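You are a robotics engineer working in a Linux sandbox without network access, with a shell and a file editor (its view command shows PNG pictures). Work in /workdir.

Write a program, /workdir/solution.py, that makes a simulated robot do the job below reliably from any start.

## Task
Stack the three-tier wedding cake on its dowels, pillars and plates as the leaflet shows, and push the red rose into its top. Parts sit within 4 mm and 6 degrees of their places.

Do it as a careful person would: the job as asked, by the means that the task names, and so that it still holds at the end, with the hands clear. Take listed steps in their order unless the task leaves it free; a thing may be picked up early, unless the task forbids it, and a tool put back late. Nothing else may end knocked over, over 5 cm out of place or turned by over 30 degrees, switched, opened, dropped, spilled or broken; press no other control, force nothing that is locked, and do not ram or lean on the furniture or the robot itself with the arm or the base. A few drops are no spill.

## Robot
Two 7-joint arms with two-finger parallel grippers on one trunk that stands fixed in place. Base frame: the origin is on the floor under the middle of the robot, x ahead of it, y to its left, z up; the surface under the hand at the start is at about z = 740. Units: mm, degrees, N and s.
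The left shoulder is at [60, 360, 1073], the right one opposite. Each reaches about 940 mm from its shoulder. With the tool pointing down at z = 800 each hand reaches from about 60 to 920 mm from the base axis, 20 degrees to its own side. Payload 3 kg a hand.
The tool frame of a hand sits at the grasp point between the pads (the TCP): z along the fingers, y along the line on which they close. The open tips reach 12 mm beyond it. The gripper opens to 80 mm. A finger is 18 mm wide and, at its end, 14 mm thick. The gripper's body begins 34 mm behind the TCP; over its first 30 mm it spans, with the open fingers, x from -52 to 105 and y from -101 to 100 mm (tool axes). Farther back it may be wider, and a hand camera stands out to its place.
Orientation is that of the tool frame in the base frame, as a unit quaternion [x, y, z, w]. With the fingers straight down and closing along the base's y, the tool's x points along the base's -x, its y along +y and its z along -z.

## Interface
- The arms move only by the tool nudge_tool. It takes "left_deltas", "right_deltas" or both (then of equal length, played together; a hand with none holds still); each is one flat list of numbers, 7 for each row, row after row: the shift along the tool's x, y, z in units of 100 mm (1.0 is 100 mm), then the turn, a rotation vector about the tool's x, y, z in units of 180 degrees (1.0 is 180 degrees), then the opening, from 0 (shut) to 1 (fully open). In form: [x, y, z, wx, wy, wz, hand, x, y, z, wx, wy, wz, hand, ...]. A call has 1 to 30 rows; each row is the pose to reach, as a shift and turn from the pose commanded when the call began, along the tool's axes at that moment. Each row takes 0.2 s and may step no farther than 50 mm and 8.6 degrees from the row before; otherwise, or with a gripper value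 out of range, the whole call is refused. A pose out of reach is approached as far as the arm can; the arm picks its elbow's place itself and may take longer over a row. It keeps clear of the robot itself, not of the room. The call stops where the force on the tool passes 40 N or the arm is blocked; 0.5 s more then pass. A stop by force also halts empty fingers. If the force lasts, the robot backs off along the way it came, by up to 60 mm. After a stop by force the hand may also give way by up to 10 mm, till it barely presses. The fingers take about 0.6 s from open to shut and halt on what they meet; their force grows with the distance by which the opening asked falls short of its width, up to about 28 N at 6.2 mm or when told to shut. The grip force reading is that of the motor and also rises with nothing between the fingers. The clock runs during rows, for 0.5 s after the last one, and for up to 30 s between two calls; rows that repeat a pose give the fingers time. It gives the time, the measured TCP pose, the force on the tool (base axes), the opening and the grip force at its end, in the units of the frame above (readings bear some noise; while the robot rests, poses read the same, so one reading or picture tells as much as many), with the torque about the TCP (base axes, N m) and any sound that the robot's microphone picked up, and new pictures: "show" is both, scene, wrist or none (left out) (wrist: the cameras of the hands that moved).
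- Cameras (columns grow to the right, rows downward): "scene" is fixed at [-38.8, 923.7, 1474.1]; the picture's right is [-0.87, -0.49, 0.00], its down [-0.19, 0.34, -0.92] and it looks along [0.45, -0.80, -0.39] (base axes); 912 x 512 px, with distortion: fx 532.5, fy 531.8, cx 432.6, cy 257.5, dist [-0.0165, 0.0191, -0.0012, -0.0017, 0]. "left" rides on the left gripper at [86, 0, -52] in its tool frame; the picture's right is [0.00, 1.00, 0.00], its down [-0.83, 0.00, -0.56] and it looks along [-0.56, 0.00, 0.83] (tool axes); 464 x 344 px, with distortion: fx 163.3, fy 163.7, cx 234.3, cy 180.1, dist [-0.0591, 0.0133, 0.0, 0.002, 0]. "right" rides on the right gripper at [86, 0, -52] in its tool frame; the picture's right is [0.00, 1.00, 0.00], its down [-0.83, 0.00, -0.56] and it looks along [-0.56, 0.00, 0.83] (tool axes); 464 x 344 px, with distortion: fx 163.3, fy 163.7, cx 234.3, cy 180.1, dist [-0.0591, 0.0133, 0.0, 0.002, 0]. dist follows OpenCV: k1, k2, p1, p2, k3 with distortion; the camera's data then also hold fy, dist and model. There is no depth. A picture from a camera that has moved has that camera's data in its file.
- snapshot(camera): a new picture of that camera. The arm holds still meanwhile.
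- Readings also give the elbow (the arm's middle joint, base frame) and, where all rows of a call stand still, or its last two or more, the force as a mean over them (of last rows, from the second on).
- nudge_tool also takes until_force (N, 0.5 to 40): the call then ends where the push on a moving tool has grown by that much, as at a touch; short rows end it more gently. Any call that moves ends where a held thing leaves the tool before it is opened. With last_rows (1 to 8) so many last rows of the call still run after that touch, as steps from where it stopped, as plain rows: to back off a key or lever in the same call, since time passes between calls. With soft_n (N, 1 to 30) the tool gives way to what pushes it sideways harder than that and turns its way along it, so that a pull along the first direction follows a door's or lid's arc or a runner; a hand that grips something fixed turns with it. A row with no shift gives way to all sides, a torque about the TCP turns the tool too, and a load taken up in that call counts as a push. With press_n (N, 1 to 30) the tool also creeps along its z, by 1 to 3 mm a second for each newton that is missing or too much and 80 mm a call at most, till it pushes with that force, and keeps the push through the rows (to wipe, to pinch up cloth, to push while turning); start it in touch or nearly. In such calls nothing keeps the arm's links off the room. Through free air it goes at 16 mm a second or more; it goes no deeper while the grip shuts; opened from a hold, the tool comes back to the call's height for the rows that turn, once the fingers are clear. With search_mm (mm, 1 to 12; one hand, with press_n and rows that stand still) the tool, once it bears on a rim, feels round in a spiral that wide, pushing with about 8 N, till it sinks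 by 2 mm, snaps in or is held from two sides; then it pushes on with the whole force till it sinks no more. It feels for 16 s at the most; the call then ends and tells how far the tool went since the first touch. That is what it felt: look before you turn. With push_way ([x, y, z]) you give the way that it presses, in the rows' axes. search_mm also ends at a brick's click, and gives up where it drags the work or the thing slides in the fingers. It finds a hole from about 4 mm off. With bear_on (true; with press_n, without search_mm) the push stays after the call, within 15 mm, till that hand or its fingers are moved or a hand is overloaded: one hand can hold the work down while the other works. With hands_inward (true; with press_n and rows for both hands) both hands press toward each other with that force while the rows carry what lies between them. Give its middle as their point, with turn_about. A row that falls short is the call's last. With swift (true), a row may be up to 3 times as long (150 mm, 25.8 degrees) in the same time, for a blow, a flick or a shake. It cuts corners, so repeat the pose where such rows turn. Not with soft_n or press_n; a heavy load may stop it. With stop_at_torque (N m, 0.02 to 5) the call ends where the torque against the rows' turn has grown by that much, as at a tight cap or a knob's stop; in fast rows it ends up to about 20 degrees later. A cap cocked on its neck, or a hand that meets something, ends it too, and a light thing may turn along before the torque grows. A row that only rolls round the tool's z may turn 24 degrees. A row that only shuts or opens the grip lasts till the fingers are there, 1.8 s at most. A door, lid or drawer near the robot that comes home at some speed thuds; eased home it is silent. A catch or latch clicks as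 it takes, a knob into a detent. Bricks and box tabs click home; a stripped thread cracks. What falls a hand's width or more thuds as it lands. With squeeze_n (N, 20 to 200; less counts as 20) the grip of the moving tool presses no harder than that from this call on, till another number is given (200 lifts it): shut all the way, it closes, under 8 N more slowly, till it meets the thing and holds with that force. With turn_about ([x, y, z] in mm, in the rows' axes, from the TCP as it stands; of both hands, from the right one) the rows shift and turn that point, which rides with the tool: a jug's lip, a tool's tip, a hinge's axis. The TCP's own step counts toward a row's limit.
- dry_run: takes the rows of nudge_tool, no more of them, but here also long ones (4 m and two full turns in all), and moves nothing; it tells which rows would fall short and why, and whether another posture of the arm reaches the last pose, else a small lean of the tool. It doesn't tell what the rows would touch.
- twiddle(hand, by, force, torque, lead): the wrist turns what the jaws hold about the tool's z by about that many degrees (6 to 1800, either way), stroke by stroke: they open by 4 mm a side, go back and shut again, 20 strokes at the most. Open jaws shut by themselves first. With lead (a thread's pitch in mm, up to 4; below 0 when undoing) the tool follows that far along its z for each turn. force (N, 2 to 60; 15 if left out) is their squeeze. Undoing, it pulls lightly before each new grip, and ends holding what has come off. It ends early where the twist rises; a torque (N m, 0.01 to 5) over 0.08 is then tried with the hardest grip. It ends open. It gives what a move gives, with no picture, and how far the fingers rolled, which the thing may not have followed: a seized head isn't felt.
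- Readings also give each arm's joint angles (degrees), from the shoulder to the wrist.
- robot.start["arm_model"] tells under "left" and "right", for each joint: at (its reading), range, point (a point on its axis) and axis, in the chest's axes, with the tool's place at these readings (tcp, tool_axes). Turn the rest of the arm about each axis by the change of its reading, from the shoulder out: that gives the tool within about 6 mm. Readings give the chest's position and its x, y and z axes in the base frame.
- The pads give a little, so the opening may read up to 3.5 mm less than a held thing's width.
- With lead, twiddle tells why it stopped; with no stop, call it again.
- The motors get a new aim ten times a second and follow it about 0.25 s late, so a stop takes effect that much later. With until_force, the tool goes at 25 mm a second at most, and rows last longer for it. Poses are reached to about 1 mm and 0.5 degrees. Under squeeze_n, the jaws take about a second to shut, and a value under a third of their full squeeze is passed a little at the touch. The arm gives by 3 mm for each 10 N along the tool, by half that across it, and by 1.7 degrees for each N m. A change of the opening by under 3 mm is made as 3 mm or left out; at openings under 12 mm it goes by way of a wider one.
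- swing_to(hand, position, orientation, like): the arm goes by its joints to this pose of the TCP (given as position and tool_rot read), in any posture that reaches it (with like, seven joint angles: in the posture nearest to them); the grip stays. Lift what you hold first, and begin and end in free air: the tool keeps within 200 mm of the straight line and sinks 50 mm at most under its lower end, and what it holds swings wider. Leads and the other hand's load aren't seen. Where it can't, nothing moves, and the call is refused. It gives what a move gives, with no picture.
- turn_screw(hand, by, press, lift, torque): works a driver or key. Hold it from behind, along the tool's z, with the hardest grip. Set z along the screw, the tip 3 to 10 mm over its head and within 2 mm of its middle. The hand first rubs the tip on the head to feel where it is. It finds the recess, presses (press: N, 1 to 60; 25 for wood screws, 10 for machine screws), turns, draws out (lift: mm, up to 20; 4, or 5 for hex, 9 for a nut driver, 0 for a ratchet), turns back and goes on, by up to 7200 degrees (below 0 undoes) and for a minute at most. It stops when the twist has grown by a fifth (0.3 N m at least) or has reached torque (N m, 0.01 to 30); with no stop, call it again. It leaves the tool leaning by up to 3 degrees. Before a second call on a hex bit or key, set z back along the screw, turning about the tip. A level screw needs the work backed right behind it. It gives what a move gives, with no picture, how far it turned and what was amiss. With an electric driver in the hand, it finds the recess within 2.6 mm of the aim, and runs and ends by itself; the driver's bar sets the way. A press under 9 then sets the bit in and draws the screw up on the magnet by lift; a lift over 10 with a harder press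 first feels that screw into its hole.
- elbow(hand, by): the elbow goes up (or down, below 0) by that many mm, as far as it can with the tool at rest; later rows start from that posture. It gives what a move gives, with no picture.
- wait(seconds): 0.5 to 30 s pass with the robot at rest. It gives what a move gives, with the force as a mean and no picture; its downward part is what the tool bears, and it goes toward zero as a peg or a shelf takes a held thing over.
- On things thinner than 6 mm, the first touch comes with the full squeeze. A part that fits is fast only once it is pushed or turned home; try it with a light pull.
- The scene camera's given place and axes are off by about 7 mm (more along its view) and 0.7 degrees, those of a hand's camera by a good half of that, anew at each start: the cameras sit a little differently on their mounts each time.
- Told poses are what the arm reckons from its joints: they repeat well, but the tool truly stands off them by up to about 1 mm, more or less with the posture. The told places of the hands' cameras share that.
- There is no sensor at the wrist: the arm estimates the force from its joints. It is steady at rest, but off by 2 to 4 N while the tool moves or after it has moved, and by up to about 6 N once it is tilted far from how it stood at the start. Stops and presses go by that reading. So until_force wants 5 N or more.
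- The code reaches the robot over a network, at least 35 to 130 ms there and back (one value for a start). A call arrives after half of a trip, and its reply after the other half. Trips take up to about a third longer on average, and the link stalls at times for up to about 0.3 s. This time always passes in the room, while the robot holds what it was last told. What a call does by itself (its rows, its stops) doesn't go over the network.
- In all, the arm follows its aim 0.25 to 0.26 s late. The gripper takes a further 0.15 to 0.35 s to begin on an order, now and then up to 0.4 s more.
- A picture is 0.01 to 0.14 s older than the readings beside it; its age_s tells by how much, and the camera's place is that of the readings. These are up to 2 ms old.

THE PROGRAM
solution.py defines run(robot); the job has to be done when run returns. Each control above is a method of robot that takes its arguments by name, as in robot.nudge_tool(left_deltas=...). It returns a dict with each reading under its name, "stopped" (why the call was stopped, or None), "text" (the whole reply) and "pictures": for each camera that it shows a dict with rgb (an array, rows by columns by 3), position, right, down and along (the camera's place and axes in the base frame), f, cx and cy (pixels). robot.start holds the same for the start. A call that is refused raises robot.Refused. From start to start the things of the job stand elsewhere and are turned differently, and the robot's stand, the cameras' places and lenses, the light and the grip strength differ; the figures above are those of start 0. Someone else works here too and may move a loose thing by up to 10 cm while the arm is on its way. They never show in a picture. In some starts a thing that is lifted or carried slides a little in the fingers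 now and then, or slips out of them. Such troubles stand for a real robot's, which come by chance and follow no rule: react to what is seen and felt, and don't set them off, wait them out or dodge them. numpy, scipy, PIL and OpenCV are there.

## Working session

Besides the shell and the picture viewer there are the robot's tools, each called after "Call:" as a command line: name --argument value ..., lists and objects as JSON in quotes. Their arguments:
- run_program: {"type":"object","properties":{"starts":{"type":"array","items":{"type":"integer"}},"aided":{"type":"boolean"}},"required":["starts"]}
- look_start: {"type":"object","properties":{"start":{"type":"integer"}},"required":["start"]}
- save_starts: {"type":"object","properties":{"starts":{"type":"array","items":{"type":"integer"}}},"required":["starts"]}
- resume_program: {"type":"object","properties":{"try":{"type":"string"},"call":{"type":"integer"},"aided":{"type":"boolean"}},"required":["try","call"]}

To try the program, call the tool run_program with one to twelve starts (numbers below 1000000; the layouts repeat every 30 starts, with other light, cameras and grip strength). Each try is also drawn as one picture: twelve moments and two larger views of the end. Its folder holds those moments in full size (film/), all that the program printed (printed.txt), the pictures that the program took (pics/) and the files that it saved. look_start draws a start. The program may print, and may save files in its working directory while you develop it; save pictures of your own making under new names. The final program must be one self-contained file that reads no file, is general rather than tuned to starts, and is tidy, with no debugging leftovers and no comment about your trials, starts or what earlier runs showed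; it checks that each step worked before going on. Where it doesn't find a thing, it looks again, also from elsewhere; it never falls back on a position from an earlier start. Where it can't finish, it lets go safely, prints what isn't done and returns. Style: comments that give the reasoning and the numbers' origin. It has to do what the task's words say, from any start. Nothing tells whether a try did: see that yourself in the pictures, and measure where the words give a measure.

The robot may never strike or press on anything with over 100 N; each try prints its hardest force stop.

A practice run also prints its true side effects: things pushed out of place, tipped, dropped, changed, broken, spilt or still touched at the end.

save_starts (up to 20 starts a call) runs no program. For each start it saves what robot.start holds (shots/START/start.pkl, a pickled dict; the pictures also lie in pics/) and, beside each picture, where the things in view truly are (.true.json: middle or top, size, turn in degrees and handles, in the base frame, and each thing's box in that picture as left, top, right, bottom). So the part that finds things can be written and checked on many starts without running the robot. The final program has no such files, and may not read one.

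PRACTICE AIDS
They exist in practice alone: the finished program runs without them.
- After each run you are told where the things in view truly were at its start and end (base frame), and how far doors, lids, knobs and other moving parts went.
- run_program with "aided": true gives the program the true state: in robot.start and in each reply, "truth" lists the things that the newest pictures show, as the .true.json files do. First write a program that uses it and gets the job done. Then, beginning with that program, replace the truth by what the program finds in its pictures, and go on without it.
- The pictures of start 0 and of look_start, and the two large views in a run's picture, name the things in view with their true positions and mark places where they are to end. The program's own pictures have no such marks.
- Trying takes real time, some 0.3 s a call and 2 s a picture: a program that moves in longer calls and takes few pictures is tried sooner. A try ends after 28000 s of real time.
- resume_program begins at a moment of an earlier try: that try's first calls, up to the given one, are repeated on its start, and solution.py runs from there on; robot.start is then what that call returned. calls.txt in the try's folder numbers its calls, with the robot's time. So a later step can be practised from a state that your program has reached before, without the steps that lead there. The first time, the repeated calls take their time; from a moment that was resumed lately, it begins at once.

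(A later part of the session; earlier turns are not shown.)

```bash
cd /workdir; cat src/1_motion.py
```

```text
"""Stacks the three-tier wedding cake as the leaflet shows and pushes the rose into its top.

The hand cameras first survey the table and calibrate themselves on the holes in the tiers. Each
part is then looked at from two sides, carried over the stack and felt into its place, and a picture
confirms that it stands there. The middle tier is too wide for a gripper and too soft to be pressed,
so both hands lift it by its board. Units are mm, degrees and N, in the base frame.
"""
from collections import namedtuple
from itertools import permutations

import cv2
import numpy as np
from scipy.ndimage import map_coordinates
from scipy.optimize import least_squares
from scipy.spatial.transform import Rotation

UP = np.array([0.0, 0.0, 1.0])


class Setback(Exception):
    """Something went wrong that a new attempt at the same step may put right."""


class GiveUp(Exception):
    """Going on would only do damage."""


# ------------------------------------------------------------------------------------- geometry

def turn(axis, degrees):
    return Rotation.from_rotvec(np.radians(degrees) * np.asarray(axis, float)).as_matrix()


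def heading(degrees):
    return np.array([np.cos(np.radians(degrees)), np.sin(np.radians(degrees)), 0.0])


def bearing(v):
    return np.degrees(np.arctan2(v[1], v[0]))


def wrap(degrees, period=360.0):
    return (degrees + period / 2) % period - period / 2


def apart(a, b):
    """Distance as seen from above."""
    return np.hypot(a[..., 0] - b[0], a[..., 1] - b[1])


def lifted(p, z):
    return np.array([p[0], p[1], z], float)


def ring(count, radius, yaw):
    return np.array([radius * heading(yaw + 360 * i / count) for i in range(count)])


def tool(yaw, lean, roll=0.0):
    """Fingers pointing down, tipped forward by lean towards yaw. Unrolled, the camera is behind them."""
    return turn(UP, yaw) @ turn([0, -1, 0], lean) @ np.diag([-1.0, 1.0, -1.0]) @ turn(UP, roll)


def angle_between(a, b):
    return np.degrees(Rotation.from_matrix(a.T @ b).magnitude())


def between(a, b, count):
    """Even steps from pose a (left out) to pose b."""
    spin = Rotation.from_matrix(a[1].T @ b[1]).as_rotvec()
    return [(a[0] + s * (b[0] - a[0]), a[1] @ Rotation.from_rotvec(s * spin).as_matrix())
            for s in np.arange(1, count + 1) / count]


def block(*spans):
    """Points on the faces of a box, at most 12 mm apart so that no dowel fits between them."""
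    axes = [np.linspace(a, b, 2 + int(abs(b - a) / 12)) for a, b in spans]
    points = np.stack(np.meshgrid(*axes, indexing="ij"), -1).reshape(-1, 3)
    return points[((points == points.min(0)) | (points == points.max(0))).any(1)]


def clearance(points, posts):
    """Least distance from points to upright cylinders, given as x, y, top and radius."""
    posts = np.reshape(posts, (-1, 4))
    beside = np.hypot(points[:, :1] - posts[:, 0], points[:, 1:2] - posts[:, 1]) - posts[:, 3]
    above = points[:, 2:] - posts[:, 2]
    inside = np.minimum(np.maximum(beside, above), 0)
    return (np.hypot(np.maximum(beside, 0), np.maximum(above, 0)) + inside).min(initial=1000)


# ------------------------------------------------------------------------------------------ arms

# The camera's place on the gripper and the gripper's shape, in tool axes: palm, flange and camera.
LENS = np.array([86.0, 0.0, -52.0])
BODY = np.vstack([block((-20, 20), (-101, 101), (-82, -34)),
                  block((-52, 52), (-52, 52), (-160, -85))[::2],
                  block((-52, 20), (-52, 52), (-85, -46))[::2],
                  block((-10, 12), (-30, 30), (-25, 0)) @ turn([0, -1, 0], 34).T + LENS])
# The farthest that the wrist gets from the shoulder, a little short of the stretched arm.
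REACH = 712.0
# How far the fingers' lowest edge lies under the TCP at a lean of 30 degrees: 12 cos + 9 sin.
TIP = 15.0
# How far a part can slide down in the fingers and still be held: from the TCP to that edge.
SLIDE = TIP


class Hand:
    def __init__(self, robot, side):
        self.robot, self.side = robot, side
        self.sign = 1 if side == "left" else -1
        self.shoulder = np.array([60.0, 360.0 * self.sign, 1073.0])
        self.opening = 80.0
        self.mount = np.zeros(6)  # the camera's shift and turn on its mount, in its own axes
        self.load, self.grip = None, 0.0  # the part between the fingers, and its top's height over the TCP
        self.read(robot.start)
        self.aim = self.p, self.R  # the commanded pose, from which rows count

    def read(self, reply):
        self.p = np.array(reply[self.side + "_position"], float)
        self.R = Rotation.from_quat(reply[self.side + "_tool_rot"]).as_matrix()
        self.gap = reply[self.side + "_finger_gap"]
        self.squeeze = reply[self.side + "_grasp_force"]

    def rows(self, poses):
        p0, R0 = self.aim
        rows = [[*R0.T @ (p - p0) / 100, *Rotation.from_matrix(R0.T @ R).as_rotvec() / np.pi, self.opening / 80]
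                for p, R in poses]
        return np.ravel(rows).tolist()

    def attempt(self, p, R=None, **options):
        """Moves in a straight line; returns why the arm stopped short, or None."""
        return play({self: [(p, self.aim[1] if R is None else R)]}, **options)

    def move(self, p, R=None, **options):
        go({self: [(p, self.aim[1] if R is None else R)]}, **options)

    def shift(self, by, **options):
        self.move(self.aim[0] + by, **options)

    def settle(self):
        """In free air, takes out what the arm stands off its aim."""
        p, R = self.aim
        if np.linalg.norm(self.p - p) > 0.5 or angle_between(self.R, R) > 0.3:
            self.aim = self.p, self.R
            self.move(p, R)

    def set_opening(self, mm):
        self.opening = min(mm, 80.0)
        self.attempt(self.aim[0], hold=3)

    def holds(self):
        """Empty fingers at rest read 0.1 N at most, unless they have shut on each other."""
        return self.squeeze > 0.25 and self.gap > 0.5 * self.load.kind.width

    def roll(self, degrees):
        """Rows that only roll may be 24 degrees long, and a half turn needs its direction given."""
        p, R = self.aim
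        count = int(np.ceil(abs(degrees) / 22.5))
        for part in np.array_split(np.arange(1, count + 1), int(np.ceil(count / 4))):
            if send({self: [(p, R @ turn(UP, degrees * i / count)) for i in part]}):
                raise Setback("the %s wrist does not turn that far" % self.side)

    def natural_yaw(self, p):
        return bearing(p - self.shoulder)

    def wrist(self, p, R):
        """By the arm's model the last joint is 207 mm behind the TCP and the wrist 88 mm off its axis."""
        z = R[:, 2]
        flange = p - 207 * z
        back = self.shoulder - flange
        back -= (back @ z) * z
        return flange + 88 * back / np.linalg.norm(back)

    def spare_reach(self, p, R):
        return REACH - np.linalg.norm(self.wrist(p, R) - self.shoulder)

    def drawn_in(self, p, R):
        """This pose, moved on the level towards the shoulder until the arm reaches it."""
        while self.spare_reach(p, R) < 0 and apart(p, self.shoulder) > 400:
            p = p - 5 * heading(self.natural_yaw(p))
        return p, R

    def fingers(self, p, R, gap):
        """Points on the fingers, which bow outward towards the palm."""
        pieces = [block((-9, 9), (s * (gap / 2 + inner), s * (gap / 2 + outer)), z) for s in (-1, 1)
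                  for inner, outer, z in ((0, 14, (-8, 12)), (8, 24, (-18, -8)), (14, 36, (-34, -18)))]
        return np.vstack(pieces) @ R.T + p

    def room(self, p, R, posts):
        """Clearance of the gripper's body, the wrist and the forearm, the last two as balls of 65 mm."""
        wrist = self.wrist(p, R)
        across = np.cross(R[:, 2], wrist - p)
        arm = [wrist + d * across / np.linalg.norm(across) for d in (-50, 0, 50)]
        arm += [wrist + s * (self.shoulder + 250 * UP - wrist) for s in (0.1, 0.2, 0.3)]
        return min(clearance(BODY @ R.T + p, posts), clearance(np.array(arm), posts) - 65)

    def room_to_pass(self, p, R, posts):
        """Clearance of all that moves with the hand: body, fingers and the underside of its load."""
        points = [self.fingers(p, R, max(self.gap, self.opening))]
        if self.load:
            underside = p - (self.load.kind.length - self.grip + SLIDE) * UP
            points += [underside + ring(12, share * self.load.kind.radius, 0) for share in (0.5, 1)]
        return min(self.room(p, R, posts), clearance(np.vstack(points), posts))


def send(paths, **options):
    """One call of nudge_tool; returns why it ended short of its last row, or None."""
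    rows = {hand.side + "_deltas": hand.rows(path) for hand, path in paths.items()}
    reply = next(iter(paths)).robot.nudge_tool(**rows, **options)
    stopped = reply["stopped"]
    for hand, path in paths.items():
        hand.read(reply)
        hand.aim = path[-1]
        # A row out of reach ends the call without a stop; contact alone bends the arm by less.
        if np.linalg.norm(hand.p - hand.aim[0]) > 6 or angle_between(hand.R, hand.aim[1]) > 2.5:
            stopped = stopped or "the %s arm fell short" % hand.side
    if stopped:
        for hand in paths:
            hand.aim = hand.p, hand.R
    return stopped


def play(routes, step=45.0, hold=1, **options):
    """Takes one or both hands through their poses in step, in rows of that many mm and 7.5 degrees."""
    paths = {hand: [hand.aim] for hand in routes}
    for ends in zip(*routes.values()):
        legs = [(path[-1], end) for path, end in zip(paths.values(), ends)]
        count = max(max(np.linalg.norm(b[0] - a[0]) / step, angle_between(a[1], b[1]) / 7.5) for a, b in legs)
        for path, (a, b) in zip(paths.values(), legs):
            if count > 1e-3:
                path += between(a, b, int(np.ceil(count - 1e-3)))
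            # The arm follows a row late, so it rests at each pose lest it cut the corner.
            path += [b] * hold
    for first in range(1, len(path), 30):
        stopped = send({hand: path[first:first + 30] for hand, path in paths.items()}, **options)
        if stopped:
            return stopped
    return None


def go(routes, **options):
    stopped = play(routes, **options)
    if stopped:
        raise Setback(stopped)
```

```bash
cd /workdir; cat src/2_vision.py
```

```text
# -------------------------------------------------------------------------------------- pictures

# The camera's axes on the gripper, and the outline of a black finger pad as it shows to the camera
# at full opening, both in tool axes.
LENS_AXES = turn([0, -1, 0], 34.21) @ turn(UP, 90)
PAD = np.array([[-9.5, 44.0, -4.6], [-9.5, 48.8, -4.6], [9.5, 48.8, -4.6], [9.5, 48.8, 9.1], [9.5, 44.0, 9.1]])


class View:
    """A hand camera's picture, freed of distortion and enlarged so that its middle keeps its detail."""

    FOCAL, SIZE = 230.0, (720, 560)

    def __init__(self, hand, shot):
        self.hand = hand
        self.axes = np.array([shot["right"], shot["down"], shot["along"]], float).T
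        self.tcp, self.tool = hand.p, self.axes @ LENS_AXES.T
        self.middle = np.array(self.SIZE) / 2
        lens = np.array([[shot["f"], 0, shot["cx"]], [0, shot["fy"], shot["cy"]], [0, 0, 1]])
        ideal = np.array([[self.FOCAL, 0, self.middle[0]], [0, self.FOCAL, self.middle[1]], [0, 0, 1]])
        maps = cv2.initUndistortRectifyMap(lens, np.array(shot["dist"], float), None, ideal, self.SIZE, cv2.CV_32FC1)
        rgb = cv2.remap(shot["rgb"].astype(np.float32), *maps, cv2.INTER_CUBIC, borderValue=[np.nan] * 3)
        rgb = cv2.GaussianBlur(np.maximum(rgb, 0), (0, 0), 0.8)
        self.grey = np.nan_to_num(rgb.mean(2))
        # Steps in the logarithms of the colours depend neither on the light's strength nor on its cast.
        # "wood" sets the dowels off from the blue mat, from white icing and from the paler table.
        r, g, b = np.moveaxis(np.log(rgb + 15), 2, 0).copy()
        self.layers = {"white": (r + g + 2 * b) / 4, "wood": r - b - 0.5 * g, "warm": r - b, "red": r - g}

    def pose(self, mount=None):
        mount = self.hand.mount if mount is None else mount
        place = self.tcp + self.tool @ LENS + self.axes @ mount[:3]
        return place, self.axes @ Rotation.from_rotvec(np.radians(mount[3:])).as_matrix()

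    def project(self, points, mount=None):
        place, axes = self.pose(mount)
        local = (points - place) @ axes
        return local[..., :2] * (self.FOCAL / np.maximum(local[..., 2:], 1)) + self.middle

    def at_height(self, pixels, z):
        place, axes = self.pose()
        rays = np.c_[(pixels - self.middle) / self.FOCAL, np.ones(len(pixels))] @ axes.T
        far = (z - place[2]) / rays[:, 2:]
        return (place + rays * far)[far[:, 0] > 0]

    def sample(self, layer, x, y, z):
        """The layer's values at points given in the camera's axes; NaN outside the picture."""
        scale = self.FOCAL / np.maximum(z, 1)
        columns, rows = x * scale + self.SIZE[0] / 2, y * scale + self.SIZE[1] / 2
        return cv2.remap(self.layers[layer], columns, rows, cv2.INTER_LINEAR, borderValue=np.nan)

    def dots(self):
        """Middles of the small dark spots in even, bright surroundings: the holes in the icing."""
        grey = self.grey
        around = cv2.morphologyEx(grey, cv2.MORPH_CLOSE, cv2.getStructuringElement(cv2.MORPH_ELLIPSE, (45, 45)))
        _, labels, boxes, _ = cv2.connectedComponentsWithStats((grey < 0.55 * around).astype(np.uint8))
        found = []
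        for label, (x, y, w, h, area) in enumerate(boxes):
            if not (8 < area < 1500 and 6 <= x < self.SIZE[0] - w - 6 and 6 <= y < self.SIZE[1] - h - 6):
                continue
            box = np.s_[y - 6:y + h + 6, x - 6:x + w + 6]
            away = cv2.distanceTransform((labels[box] != label).astype(np.uint8), cv2.DIST_L2, 3)
            icing = grey[box][(away > 3) & (away < 6)]
            if icing.std() < 0.08 * icing.mean() and grey[box][away == 0].min() < 0.4 * np.median(icing):
                # The weights are capped so that a hole's lit wall counts as much as its black depth.
                weight = np.clip(0.9 - grey[box] / np.median(icing), 0, 0.55) * (away <= 3)
                found.append([np.average(axis, weights=weight) for axis in np.mgrid[box][::-1]])
        return np.array(found).reshape(-1, 2)


# All the parts are round and stand upright, so each is known by a few edges: level circles, the two
# flanks of a cylinder and the near side of its foot. Across an edge the layer rises inward (sign 1)
# or falls (sign -1). Drops count down from the part's top, and "at" is the offset from its axis.
Edge = namedtuple("Edge", "shape layer sign radius drops at weight")
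SQUAT = 0.65


def rim(layer, sign, radius, drop=0.0, at=np.zeros(3), weight=1.0):
    return Edge("rim", layer, sign, radius, np.array([drop]), at, weight)


def bore(radius, drop=0.0, at=np.zeros(3)):
    """The mouth of a hole in something white. Its dark begins 0.9 mm down the chamfer."""
    return rim("white", -1, radius, drop + 0.9, at)


def flanks(layer, sign, radius, drops, at=np.zeros(3), weight=1.0):
    return Edge("flanks", layer, sign, radius, np.linspace(*drops, 12), at, weight)


def foot(layer, sign, radius, drop, at=np.zeros(3), weight=1.0):
    return Edge("foot", layer, sign, radius, np.array([drop]), at, weight)


def ball(layer, sign, radius, drop):
    """The outline of a ball that is only SQUAT times as high as it is wide."""
    return Edge("ball", layer, sign, radius, np.array([drop]), np.zeros(3), 1.0)


def support(view, edges, places, blur=2.0, strong=0.25):
    """How well the picture shows these edges with the part's top at each of the places, up to 1.

    The layer is compared blur mm inside and outside each edge; a step of "strong" counts nearly in
    full. Opposite points must agree, so that the border of something bigger counts for little.
    """
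    if len(places) > 2000:
        return np.concatenate([support(view, edges, half, blur, strong) for half in np.array_split(places, 2)])
    place, axes = view.pose()

    def local(vectors):
        """In the camera's axes, with the three coordinates first."""
        return (vectors @ axes).T.astype(np.float32, order="C")

    total, tops, up = 0.0, local(places - place)[:, None], local(UP)[:, None, None]
    for edge in edges:
        axis = tops + local(edge.at - edge.drops[:, None] * UP)[..., None]
        pixel = np.linalg.norm(axis, axis=0) / view.FOCAL
        span = np.minimum(np.maximum(blur, 1.7 * pixel), 0.9 * float(edge.radius))
        radius, ahead = float(edge.radius), 0
        sight = axis[:, :1]
        level = sight - up * (up * sight).sum(0)
        far = np.maximum(np.linalg.norm(level, axis=0), 1.0)
        out = np.cross(level, up, axis=0) / far
        if edge.shape == "rim":
            count = 8 if radius < 20 else 20
            out = local(ring(2 * count, 1, 0)[:count])[..., None]
        elif edge.shape == "flanks":
            # The flanks lie across the line of sight, and a little wider than the radius from close by.
            radius = radius / np.sqrt(1 - np.minimum(radius / far, 0.7) ** 2)
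        elif edge.shape == "foot":
            angles = np.radians(np.float32([[8], [24], [40], [56]]))
            out, ahead = out * np.sin(angles), -level / far * np.cos(angles)
        else:
            sight = sight / np.linalg.norm(sight, axis=0)
            height = np.sqrt(SQUAT ** 2 + (1 - SQUAT ** 2) * (up * sight).sum(0) ** 2)
            angles = np.linspace(0, np.pi, 16, endpoint=False, dtype=np.float32)[:, None]
            out = out * np.cos(angles) + height * np.cross(out, sight, axis=0) * np.sin(angles)
        steps = [view.sample(edge.layer, *axis + (radius - span) * way) - view.sample(edge.layer, *axis + (radius + span) * way)
                 for way in (ahead + out, ahead - out)]
        a, b = np.tanh(np.nan_to_num(steps) * (edge.sign / strong))
        total = total + edge.weight * ((a + b) / 2 - abs(a - b) / 4).mean(0)
    return total / sum(edge.weight for edge in edges)


def grid(middle, halves, step):
    axes = [step * np.arange(-round(half / step), round(half / step) + 1) for half in halves]
    return np.stack(np.meshgrid(*axes, indexing="ij"), -1).reshape(-1, len(halves)) + middle


def refine(views, edges, near, within=6.0, height=0.0):
    """The best place within so many mm, also up and down by "height", and its support in the last view."""
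    best = np.array(near, float)
    for half, step, blur, strong in ((within, 1.0, 2.0, 0.25), (2.0, 0.5, 0.0, 0.6), (0.45, 0.15, 0.0, 0.6)):
        places = grid(best, (half, half, min(half, height)), step)
        best = places[np.argmax(sum(support(view, edges, places, blur, strong) for view in views))]
    return best, support(views[-1], edges, best[None])[0]


def hole_pattern(view, holes, z):
    """Middle and turn of a tier whose top is at z, if three of its holes show; else None."""
    points = view.at_height(view.dots(), z)
    half = np.pi / holes.count
    for a, b in permutations(points, 2):
        if abs(apart(a, b) - 2 * holes.ring * np.sin(half)) < 6:
            middle = (a + b) / 2 + holes.ring * np.cos(half) * heading(bearing(b - a) + 90)
            yaw = bearing(a - middle)
            if sum(apart(points, middle + at).min() < 6 for at in ring(holes.count, holes.ring, yaw)) >= 3:
                return middle, yaw
    return None


def pad_marks(views, within):
    """Where the two pads show, within so many pixels of where they should. Averaging blurs all else."""
    grey = np.log(20 + np.mean([view.grey for view in views], 0))
    view, marks = views[0], []
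    shifts = grid(0, (within, within), within / 50)[:, None]
    for side in (-1, 1):
        corners = view.tcp + PAD * [1, side, 1] @ view.tool.T
        seen, contrast = view.project(corners), 0
        for a, b in zip(seen, seen[1:]):
            out = np.array([a[1] - b[1], b[0] - a[0]]) / np.linalg.norm(b - a)
            out *= 1.2 * np.sign(out @ (a - seen.mean(0)))
            along = shifts + np.linspace(a, b, 8)[1:-1]
            outside, inside = (map_coordinates(grey, (along + step).T[::-1], order=1) for step in (out, -out))
            contrast += np.sqrt(np.linalg.norm(b - a)) * (outside - inside).mean(0)
        marks.append((view, corners.mean(0), view.project(corners.mean(0)) + shifts[np.argmax(contrast), 0]))
    return marks


def calibrate(hand, views, tiers):
    """Fits the camera's seat on its mount, and the tiers' places, to the pads and holes in the views.

    The told seat is off by some 4 mm and 0.4 degrees, which is more than a dowel's hole forgives.
    The pads tie the camera to the fingers, and the holes, seen from several sides, tie it to the
    table. Returns whether enough holes were seen and all agree.
    """
    def holes(poses):
        return np.vstack([pose[:3] + ring(tier.kind.holes.count, tier.kind.holes.ring, pose[3])
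                          for tier, pose in zip(tiers, poses.reshape(-1, 4))])

    def errors(x):
        places = holes(x[6:])
        pixels = [view.project(places[i], x[:6]) - dot for view, i, dot in seen]
        pixels += [view.project(place, x[:6]) - mark for view, place, mark in marks]
        # Each term is divided by its likely size; a dot's middle is good to 0.3 pixels.
        return np.r_[np.ravel(pixels) / 0.3, x[:3] / 2.5, x[3:6] / 0.4, (x[6:] - guess) / 30]

    guess = np.ravel([[*tier.place, tier.yaw] for tier in tiers])
    x = np.r_[hand.mount, guess]
    dots = [view.dots() for view in views]
    # 26 pixels are 11 mm at the pads. The second round starts from the first one's result.
    for within in (26, 4):
        marks = pad_marks(views, within)
        seen = [(view, i, dot) for view, some in zip(views, dots) for i, pixel in enumerate(view.project(holes(x[6:])))
                for dot in some if np.linalg.norm(dot - pixel) < within]
        fit = least_squares(errors, x, loss="soft_l1")
        x, hand.mount = fit.x, fit.x[:6]
    for tier, pose in zip(tiers, x[6:].reshape(-1, 4)):
        tier.place, tier.yaw = pose[:3], pose[3]
    return len(seen) >= 7 and np.abs(fit.fun[:2 * len(seen) + 4]).mean() < 1.5
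```

```bash
cd /workdir; sed -n 1,400p src/3_job.py
```

```text
# ----------------------------------------------------------------------------------------- parts

# The parts' sizes, as measured on them. top: height of its top over the mat as it is laid out;
# shape: cylinders that enclose it, as drop and radius; grip: how far under its top the TCP goes;
# width: what the fingers close on; edges: how it looks; least: the support that counts as seen.
class Kind(namedtuple("Kind", "name count top length shape grip width edges least holes", defaults=[None] * 5)):
    @property
    def radius(self):
        return max(radius for _, radius in self.shape)


# A tier's holes, what goes into and onto them, and how far a dowel that is home sticks out.
Holes = namedtuple("Holes", "count ring bore dowel pillar plate stick_out")

TABLE, MAT, RACK = 740.0, 10.0, 28.0  # the table's told height; the mat on it; the racks on the mat
STAND = 46.0  # the radius of the stand on which the middle tier waits
BOSS, PLATE = 14.0, 5.0  # a plate's boss and the plate itself, from the pillars up

# The upper part of a long dowel counts for more, since that is what a short one lacks. The dark gap
# around a dowel's foot looks like wood, which makes the foot 1 mm wider.
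LONG_DOWEL = Kind("long dowel", 4, 124, 120, [(0, 6)], 10, 12,
                  [flanks("wood", 1, 6, (3, 38), weight=1.5), flanks("wood", 1, 6, (40, 92)), foot("wood", 1, 7, 96)], 0.55)
SHORT_DOWEL = Kind("short dowel", 3, 90, 86, [(0, 4.5)], 9, 9,
                   [flanks("wood", 1, 4.5, (3, 58), weight=2), foot("wood", 1, 5.5, 62)], 0.55)
LONG_PILLAR = Kind("long pillar", 4, 60, 60, [(0, 14)], 12, 25.5,
                   [bore(6.9), rim("white", 1, 14, 0.7), flanks("warm", 1, 11.5, (10, 50))], 0.35)
SHORT_PILLAR = Kind("short pillar", 3, 45, 45, [(0, 11.5)], 12, 21,
                    [bore(5.4), rim("white", 1, 11.5, 0.7), flanks("warm", 1, 9.3, (8, 38))], 0.35)
# The fingertips reach 15 mm under the TCP, so they take all of a boss with the TCP just above it.
LARGE_PLATE = Kind("large plate", 1, 30, 30, [(BOSS, 82), (0, 7)], -1.5, 14,
                   [rim("white", 1, 81, BOSS), flanks("white", -1, 6.5, (4, 12), weight=0.3)], 0.35)
SMALL_PLATE = Kind("small plate", 1, 30, 30, [(BOSS, 54), (0, 7)], -1.5, 14,
                   [rim("white", 1, 53.5, BOSS), flanks("white", -1, 6.5, (4, 12), weight=0.3)], 0.35)
# The top tier is taken as deep as the palm allows. In the fingers, its pink ribbon shows its height.
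TOP_TIER = Kind("top tier", 1, 55.5, 55.5, [(0, 34)], 17, 66, [bore(2.5), rim("white", 1, 32, 3)], 0.45)
RIBBON = [foot("red", -1, 33, 39.5), foot("red", 1, 33, 50.5)]
# The rose is taken so high that the fingertips stay 7 mm off the cake when its head is home.
ROSE = Kind("rose", 1, 63, 60, [(0, 23)], 11, 44, [ball("red", 1, 23, 18.5)], 0.5)
ROSE_HEAD, ROSE_STEM = 33.0, [flanks("white", -1, 2, (42, 54))]
BOTTOM_TIER = Kind("bottom tier", 1, 92, 92, [(0, 91), (88, 115)],
                   holes=Holes(4, 52, 6.3, LONG_DOWEL, LONG_PILLAR, LARGE_PLATE, 45))
MIDDLE_TIER = Kind("middle tier", 1, 94, 72, [(0, 65), (68, 76.5)],
                   holes=Holes(3, 34, 4.7, SHORT_DOWEL, SHORT_PILLAR, SMALL_PLATE, 30))
BOARD = [foot("white", 1, MIDDLE_TIER.radius, 69)]
# The order in which they are sought: the plainest first, since what is found keeps the others out.
LOOSE_KINDS = [LONG_DOWEL, SHORT_DOWEL, LONG_PILLAR, SHORT_PILLAR, LARGE_PLATE, SMALL_PLATE, TOP_TIER, ROSE]


def half_chord(kind):
    """How far from a round part's middle the two spread fingers of the fork meet its rim."""
    return np.sqrt(kind.radius ** 2 - (FORK_GAP / 2) ** 2)


class Part:
    def __init__(self, kind, place, yaw=0.0):
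        self.kind, self.place, self.yaw = kind, place, yaw  # place: the middle of its top
        self.loose = True
        self.filled = {}  # of a tier: the kind of part that stands uppermost at each hole

    def posts(self):
        return [(*self.place[:2], self.place[2] - drop, radius) for drop, radius in self.kind.shape]

    def holes(self):
        return ring(self.kind.holes.count, self.kind.holes.ring, self.yaw)

    def edges_at(self, index, kind):
        """Of a tier: what shows with that kind at this hole. A pillar is white on white but for its bore."""
        holes, at = self.kind.holes, self.holes()[index]
        if kind is holes.dowel:
            return [flanks("wood", 1, kind.radius, (4 - holes.stick_out, -3), at, 0.6), foot("wood", 1, holes.bore, 0, at, 0.4)]
        if kind is holes.pillar:
            return [kind.edges[0]._replace(at=at + kind.length * UP)]
        return [bore(holes.bore, at=at)]

    def edges(self):
        """Of a tier: what shows at all its holes, as they are filled."""
        return [edge for index in range(self.kind.holes.count) for edge in self.edges_at(index, self.filled.get(index))]


# ------------------------------------------------------------------------------------------- job

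YAWS = np.arange(-90, 91, 7.5)
HOVER = 18.0  # from this high a held part leaves the camera a view of its hole
# Where to feel for a hole, along the hand's heading and across it. The chamfers take up 2 mm, and
# the fingers centre a part across, so the error along the heading is the likely one.
FEEL = [(0, 0), (1.8, 0), (-1.8, 0), (0, 1.8), (0, -1.8), (3.6, 0), (-3.6, 0), (2.4, 2.4), (-2.4, -2.4), (2.4, -2.4), (-2.4, 2.4)]
# The outstretched arm hangs a little lower than it tells, so the camera, which looks down at about 45
# degrees, puts a hole that much too far. Left in, this would add up from storey to storey.
SAG = 0.7
# TCP, yaw, lean and roll from which the left hand sees its half of the table; the right one mirrors
# them. The first sees the near things from the side, and the last turns the camera for calibration.
STATIONS = [((595, 200, 975), -10, 10, 0), ((696, 246, 950), -10, -8, 0), ((741, 0, 960), -28, 8, 0),
            ((778, 198, 955), -25, 25, -90)]
# Yaw and lean of each hand under the middle tier's board: as nearly facing as both arms reach. The
# board sticks on the left's flatter fingers and slides on the right's, so it keeps its place.
FORK = {"left": (-97, 55), "right": (66, 42)}
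FORK_GAP = 56.0  # wide for a steady seat, yet the fingers still get 9 mm under the board's rim
# The hands do not quite face each other, so the board turns by 3 degrees as it slides off them.
FORK_TWIST = 3.0


class Job:
    def __init__(self, robot):
        self.robot = robot
        self.hands = self.left, self.right = Hand(robot, "left"), Hand(robot, "right")
        self.mat = TABLE + MAT
        self.parts, self.fixtures, self.tiers = [], [], {}
        self.far = 0.0  # how far ahead parts have been found
        self.way_back = None  # how to set down what the hands hold

    # ------------------------------------------------------------------------------ getting about

    def other(self, hand):
        return self.right if hand is self.left else self.left

    def posts(self):
        """All that is in the way. The leaflet stands behind the parts, so beyond them counts as a wall."""
        wall = [(self.far + 15 + 5000, 0, self.mat + 230, 5000)] if self.far else []
        standing = [part for part in self.parts if part not in (self.left.load, self.right.load)]
        return np.reshape(wall + self.fixtures + [post for part in standing for post in part.posts()], (-1, 4))

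    def travel(self, hand, p, R):
        """Up, across and down, no higher than it takes to clear everything by 20 mm."""
        (p0, R0), posts = hand.aim, self.posts()
        count = 2 + int(apart(p, p0) / 25 + angle_between(R0, R) / 15)
        for z in np.arange(min(p0[2], p[2]), self.mat + 600, 10):
            up, over = hand.drawn_in(lifted(p0, max(p0[2], z)), R0), hand.drawn_in(lifted(p, max(p[2], z)), R)
            if all(hand.room_to_pass(*pose, posts) >= 20 for pose in [up] + between(up, over, count)[::-1]):
                break
        go({hand: [up, over, (p, R)]})

    def park(self, hand):
        """Out to its own side and short of the table's things, with the camera clear of the trunk."""
        spot = np.array([480.0, 380.0 * hand.sign, self.mat + 330])
        if np.linalg.norm(hand.p - spot) > 5:
            self.travel(hand, spot, tool(0, 5))

    def snap(self, hand):
        return View(hand, self.robot.snapshot(camera=hand.side)["pictures"][hand.side])

    def clear_above(self, hand, p, R):
        posts = self.posts()
        while hand.room_to_pass(p, R, posts) < 20:
            p = p + 10 * UP
        return p

    def within_reach(self, hand, p, R):
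        """This pose, raised clear of everything and drawn in towards the shoulder if need be."""
        while hand.spare_reach(self.clear_above(hand, p, R), R) < 5 and apart(p, hand.shoulder) > 400:
            p = p - 15 * heading(hand.natural_yaw(p))
        return self.clear_above(hand, p, R), R

    def look(self, hand, p, R):
        self.travel(hand, self.clear_above(hand, p, R), R)
        return self.snap(hand)

    def watch(self, hand, target):
        """Brings a hand's camera level with the target on its own side; any nearer, the arms would meet."""
        hand.opening, yaw = 80.0, -45 * hand.sign
        R = tool(yaw, 30)
        self.travel(hand, target - 300 * heading(yaw) - R @ LENS, R)

    # ------------------------------------------------------------------------------------ finding

    def tour(self, hand):
        """Pictures from all the stations, raised where the stack has grown into them."""
        self.park(self.other(hand))
        hand.opening, views = 80.0, []
        for (x, y, z), yaw, lean, roll in STATIONS:
            p, R = np.array([x, y * hand.sign, z], float), tool(yaw * hand.sign, lean, roll * hand.sign)
            if hand.spare_reach(self.clear_above(hand, p, R), R) > 0:
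                views.append(self.look(hand, p, R))
        return views

    def nearest(self, spot):
        return min(self.hands, key=lambda hand: apart(spot, hand.shoulder))

    def around(self, hand, spot):
        """Pictures of a spot from three sides, high enough to show all within 130 mm of it."""
        self.park(self.other(hand))
        hand.opening, views, yaw = 80.0, [], hand.natural_yaw(spot)
        for side in (-1, 0, 1):
            p, R = spot + 135 * UP + 90 * side * heading(yaw + 90), tool(yaw - 25 * side, 12)
            views.append(self.look(hand, *self.within_reach(hand, p, R)))
        return views

    def spot_tiers(self, views):
        for kind in (BOTTOM_TIER, MIDDLE_TIER):
            found = [seen for seen in (hole_pattern(view, kind.holes, self.mat + kind.top) for view in views) if seen]
            if found and kind.name not in self.tiers:
                # The sighting nearest to all the others is no chance pattern.
                middles = np.array([middle for middle, _ in found])
                self.tiers[kind.name] = Part(kind, *min(found, key=lambda seen: apart(middles, seen[0]).sum()))
                self.parts.append(self.tiers[kind.name])

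    def missing(self, kind):
        return kind.count - sum(part.kind is kind for part in self.parts)

    def spot(self, kind, views, middle, halves):
        """Adds the missing parts of a kind that at least two of the views show in this area."""
        places = grid(lifted(middle, self.mat + kind.top), (*halves, 0), 3.0)
        for part in self.parts:
            places = places[apart(places, part.place) > max(part.kind.radius + kind.radius - 4, 18)]
        fits = np.sort([support(view, kind.edges, places, 2.5) for view in views], 0)[-2:].mean(0)
        while self.missing(kind) and fits.max() > kind.least:
            best = places[np.argmax(fits)]
            fits[apart(places, best) < 2 * kind.radius + 15] = 0
            self.parts.append(Part(kind, best))
            self.far = max(self.far, best[0] + kind.radius)
            if kind.top > kind.length:
                self.fixtures.append((*best[:2], self.mat + RACK, 28))

    def spot_anywhere(self, kind, views):
        """From the table's front edge to the end of the arms' reach."""
        self.spot(kind, views, np.array([750.0, 0.0]), (200, 480))

    def survey(self):
        self.parts, self.fixtures, self.tiers, self.far, views = [], [], {}, 0.0, []
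        for hand in self.hands:
            own = self.tour(hand)
            self.spot_tiers(own)
            tiers = list(self.tiers.values())
            if not tiers:
                raise Setback("no tier shows from the %s" % hand.side)
            if not calibrate(hand, own, tiers):
                own += self.around(hand, min(tiers, key=lambda tier: apart(tier.place, hand.shoulder)).place)
                if not calibrate(hand, own, tiers):
                    raise Setback("the %s camera's pictures do not agree" % hand.side)
            views += own
        if len(self.tiers) < 2:
            raise Setback("a tier is missing")
        for tier in self.tiers.values():
            # A hole's dark begins this far down its chamfer.
            tier.place = tier.place + 0.7 * UP
            self.far = max(self.far, tier.place[0] + tier.kind.radius)
            if tier.kind.top > tier.kind.length:
                self.fixtures.append((*tier.place - tier.kind.length * UP, STAND))
        self.mat = np.mean([tier.place[2] - tier.kind.top for tier in self.tiers.values()])
        for kind in LOOSE_KINDS:
            self.spot_anywhere(kind, views)

    def search(self, kind, spots=()):
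        """Looks for a missing part around these spots, and then all over the table."""
        for spot in spots:
            if self.missing(kind):
                spot = lifted(spot, self.mat + kind.top)
                self.spot(kind, self.around(self.nearest(spot), spot), spot, (130, 130))
        for hand in self.hands:
            if self.missing(kind):
                self.spot_anywhere(kind, self.tour(hand))

    def look_for(self, part, *spots):
        """Forgets where a part was and finds it anew."""
        self.parts.remove(part)
        self.search(part.kind, [part.place, *spots])

    def look_for_tier(self, tier):
        """Finds a tier that has been shoved by up to 110 mm; all that is stacked with it has gone along."""
        views = self.around(self.nearest(tier.place), tier.place)
        place, twist = tier.place, 0.0
        for reach, step, turns in ((110, 2.5, np.arange(-15, 16, 3)), (3, 0.5, np.arange(-2, 2.1, 0.5))):
            places, twists = grid(place, (reach, reach, 0), step), twist + turns
            fits = np.array([np.mean([support(view, [edge._replace(at=turn(UP, by) @ edge.at) for edge in tier.edges()], places)
                                      for view in views], 0) for by in twists])
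            best = np.unravel_index(fits.argmax(), fits.shape)
            twist, place = twists[best[0]], places[best[1]]
        if fits.max() < 0.5:
            raise Setback("the %s is not to be found" % tier.kind.name)
        old = tier.place
        for part in self.parts:
            if apart(part.place, old) < tier.kind.radius:
                part.place, part.yaw = place + turn(UP, twist) @ (part.place - old), part.yaw + twist

    def measure_tier(self, tier, view):
        """Takes a tier's place anew from what stands at its holes, as this posture of the arm sees it."""
        place, fit = refine([view], tier.edges(), tier.place, height=0.5)
        # Two holes at least are in view, and each gives its share of the support.
        if fit * tier.kind.holes.count < 0.8:
            self.let_go()
            self.look_for_tier(tier)
            raise Setback("the %s is no longer where it was" % tier.kind.name)
        tier.place = lifted(place, tier.place[2])

    # ------------------------------------------------------------------------ picking and placing

    def merits(self, hand, p, lean, gap):
        """How well the hand can work at p with each of the YAWS: room up to 8 mm, reach and posture."""
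        posts = self.posts()
        beside = posts[apart(posts, p) > posts[:, 3]]
        merits = np.full(len(YAWS), -100.0)
        for i, yaw in enumerate(YAWS):
            R, off = tool(yaw, lean), abs(yaw - hand.natural_yaw(p))
            spare = min(hand.spare_reach(p, R), hand.spare_reach(p + 110 * UP, R))
            if spare > 0 and off < 62:
                room = min(hand.room(p, R, posts), clearance(hand.fingers(p, R, gap), beside))
                merits[i] = min(room, 8) + 0.15 * min(spare - 20, 0) + 0.015 * min(spare - 150, 0) - 0.06 * off
        return merits

    def plan(self, kind, seat, turning=0.01):
        """Which loose part, hand, lean and two yaws bring a part's top to this seat best.

        The lean gives the reach and has to stay, or the part would tip. The yaw may change on the
        way, at a cost of "turning" for each degree.
        """
        if not any(part.kind is kind and part.loose for part in self.parts):
            self.search(kind)
        options = []
        for hand in self.hands:
            for lean in (30, 25, 35):
                there = self.merits(hand, seat - kind.grip * UP, lean, kind.width + 10)
                for part in self.parts:
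                    if part.kind is kind and part.loose:
                        here = self.merits(hand, part.place - kind.grip * UP, lean, min(kind.width + 14, 80))[:, None]
                        merit = np.minimum(here, there) + 0.3 * np.maximum(here, there) - turning * abs(YAWS[:, None] - YAWS)
                        best = np.unravel_index(merit.argmax(), merit.shape)
                        options.append((merit[best] - 0.1 * abs(lean - 30), part, hand, lean, *YAWS[list(best)]))
        if not options:
            raise Setback("no %s is to be seen standing on the table" % kind.name)
        merit, *choice = max(options, key=lambda option: option[0])
        if merit < -6:
            raise GiveUp("no hand has the reach and the room for a %s" % kind.name)
        return choice

    def inspect(self, hand, part, lean, yaw):
        """Measures a part from just above, last thing before it is taken.

        A dowel's foot gives its distance; for the other parts a view from the side has to.
        """
        kind, views = part.kind, []
        above = part.place + (55 + 0.5 * kind.radius) * UP
        if kind.edges[-1].shape != "foot":
            sides = [self.within_reach(hand, above + 35 * UP + 75 * side * heading(yaw + 90) + 15 * heading(yaw),
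                                       tool(yaw - 20 * side, lean - 15)) for side in (hand.sign, -hand.sign)]
            views.append(self.look(hand, *min(sides, key=lambda pose: pose[0][2])))
        views.append(self.look(hand, above, tool(yaw, lean)))
        place, fit = refine(views, kind.edges, part.place, 8.0)
        if fit < 0.8 * kind.least or apart(place, part.place) > 7:
            self.look_for(part)
            raise Setback("the %s is no longer where it was" % kind.name)
        part.place = place

    def pick(self, hand, part, lean, yaw):
        kind = part.kind
        self.park(self.other(hand))
        hand.opening = min(kind.width + 14, 80.0)
        self.inspect(hand, part, lean, yaw)
        hand.move(part.place + (TIP + 5) * UP)
        hand.settle()
        # A last look before the fingers go down among the parts. So close, the edges show less well.
        if refine([self.snap(hand)], kind.edges, part.place, 3.0)[1] < 0.6 * kind.least:
            hand.shift(100 * UP)
            self.look_for(part)
            raise Setback("the %s is no longer where it was" % kind.name)
        if not self.lower(hand, part.place[2] - kind.grip):
            # The camera hangs lowest and cannot see under itself; the next attempt avoids that spot.
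            lowest = min(BODY @ hand.R.T + hand.p, key=lambda point: point[2])
            self.fixtures.append((*(hand.p + hand.R @ LENS)[:2], lowest[2], 30))
            hand.shift(60 * UP)
            raise Setback("the hand met something on the way down to the %s" % kind.name)
        hand.load, hand.grip, self.way_back = part, kind.grip, lambda: self.put_back(hand, tool(yaw, lean))
        if kind is TOP_TIER:
            # Cake dents from 7 N on, a squash of 13 mm for this tier, and on something soft the jaws may
            # swing 8 mm past their mark before they come to rest. A squash of 4 mm is enough to carry it.
            for _ in range(3):
                hand.set_opening(kind.width - 4)
        else:
            hand.set_opening(0)
        if not hand.holds():
            raise Setback("the fingers closed on nothing")
        hand.shift(30 * UP, step=10)

    def carry(self, hand, entry, R):
        """Brings the load's underside to hover over the entry."""
        kind = hand.load.kind
        self.travel(hand, entry + (kind.length - hand.grip + HOVER) * UP, R)
        hand.settle()
        if not hand.holds():
            raise Setback("the %s slipped out" % kind.name)

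    def lower(self, hand, z):
        """Down to z unless something pushes back. The force reading drifts, so one stop is no proof."""
        p, R = lifted(hand.aim[0], z), hand.aim[1]
        for _ in range(2):
            if not hand.attempt(p, R, step=5, until_force=7):
                return True
        return hand.p[2] - z < 2

    def feel_down(self, hand, z):
        """Down to z in steps of 3 mm, as long as the hand follows.

        The arm gives by 0.6 mm for each N, so its lag shows a touch far sooner than the force reading
        does, and one step too many presses with less than dents the cake. The cake gives by 1.8 mm for
        each N, though, so a part that misses its hole goes down by 6 to 9 mm before the lag shows.
        """
        rest = hand.p[2] - hand.aim[0][2]
        while hand.aim[0][2] > z + 0.1:
            stopped = hand.attempt(hand.aim[0] - min(3, hand.aim[0][2] - z) * UP, step=1.5, hold=2)
            if stopped or hand.p[2] - hand.aim[0][2] - rest > 1.3:
                return False
        return True
```

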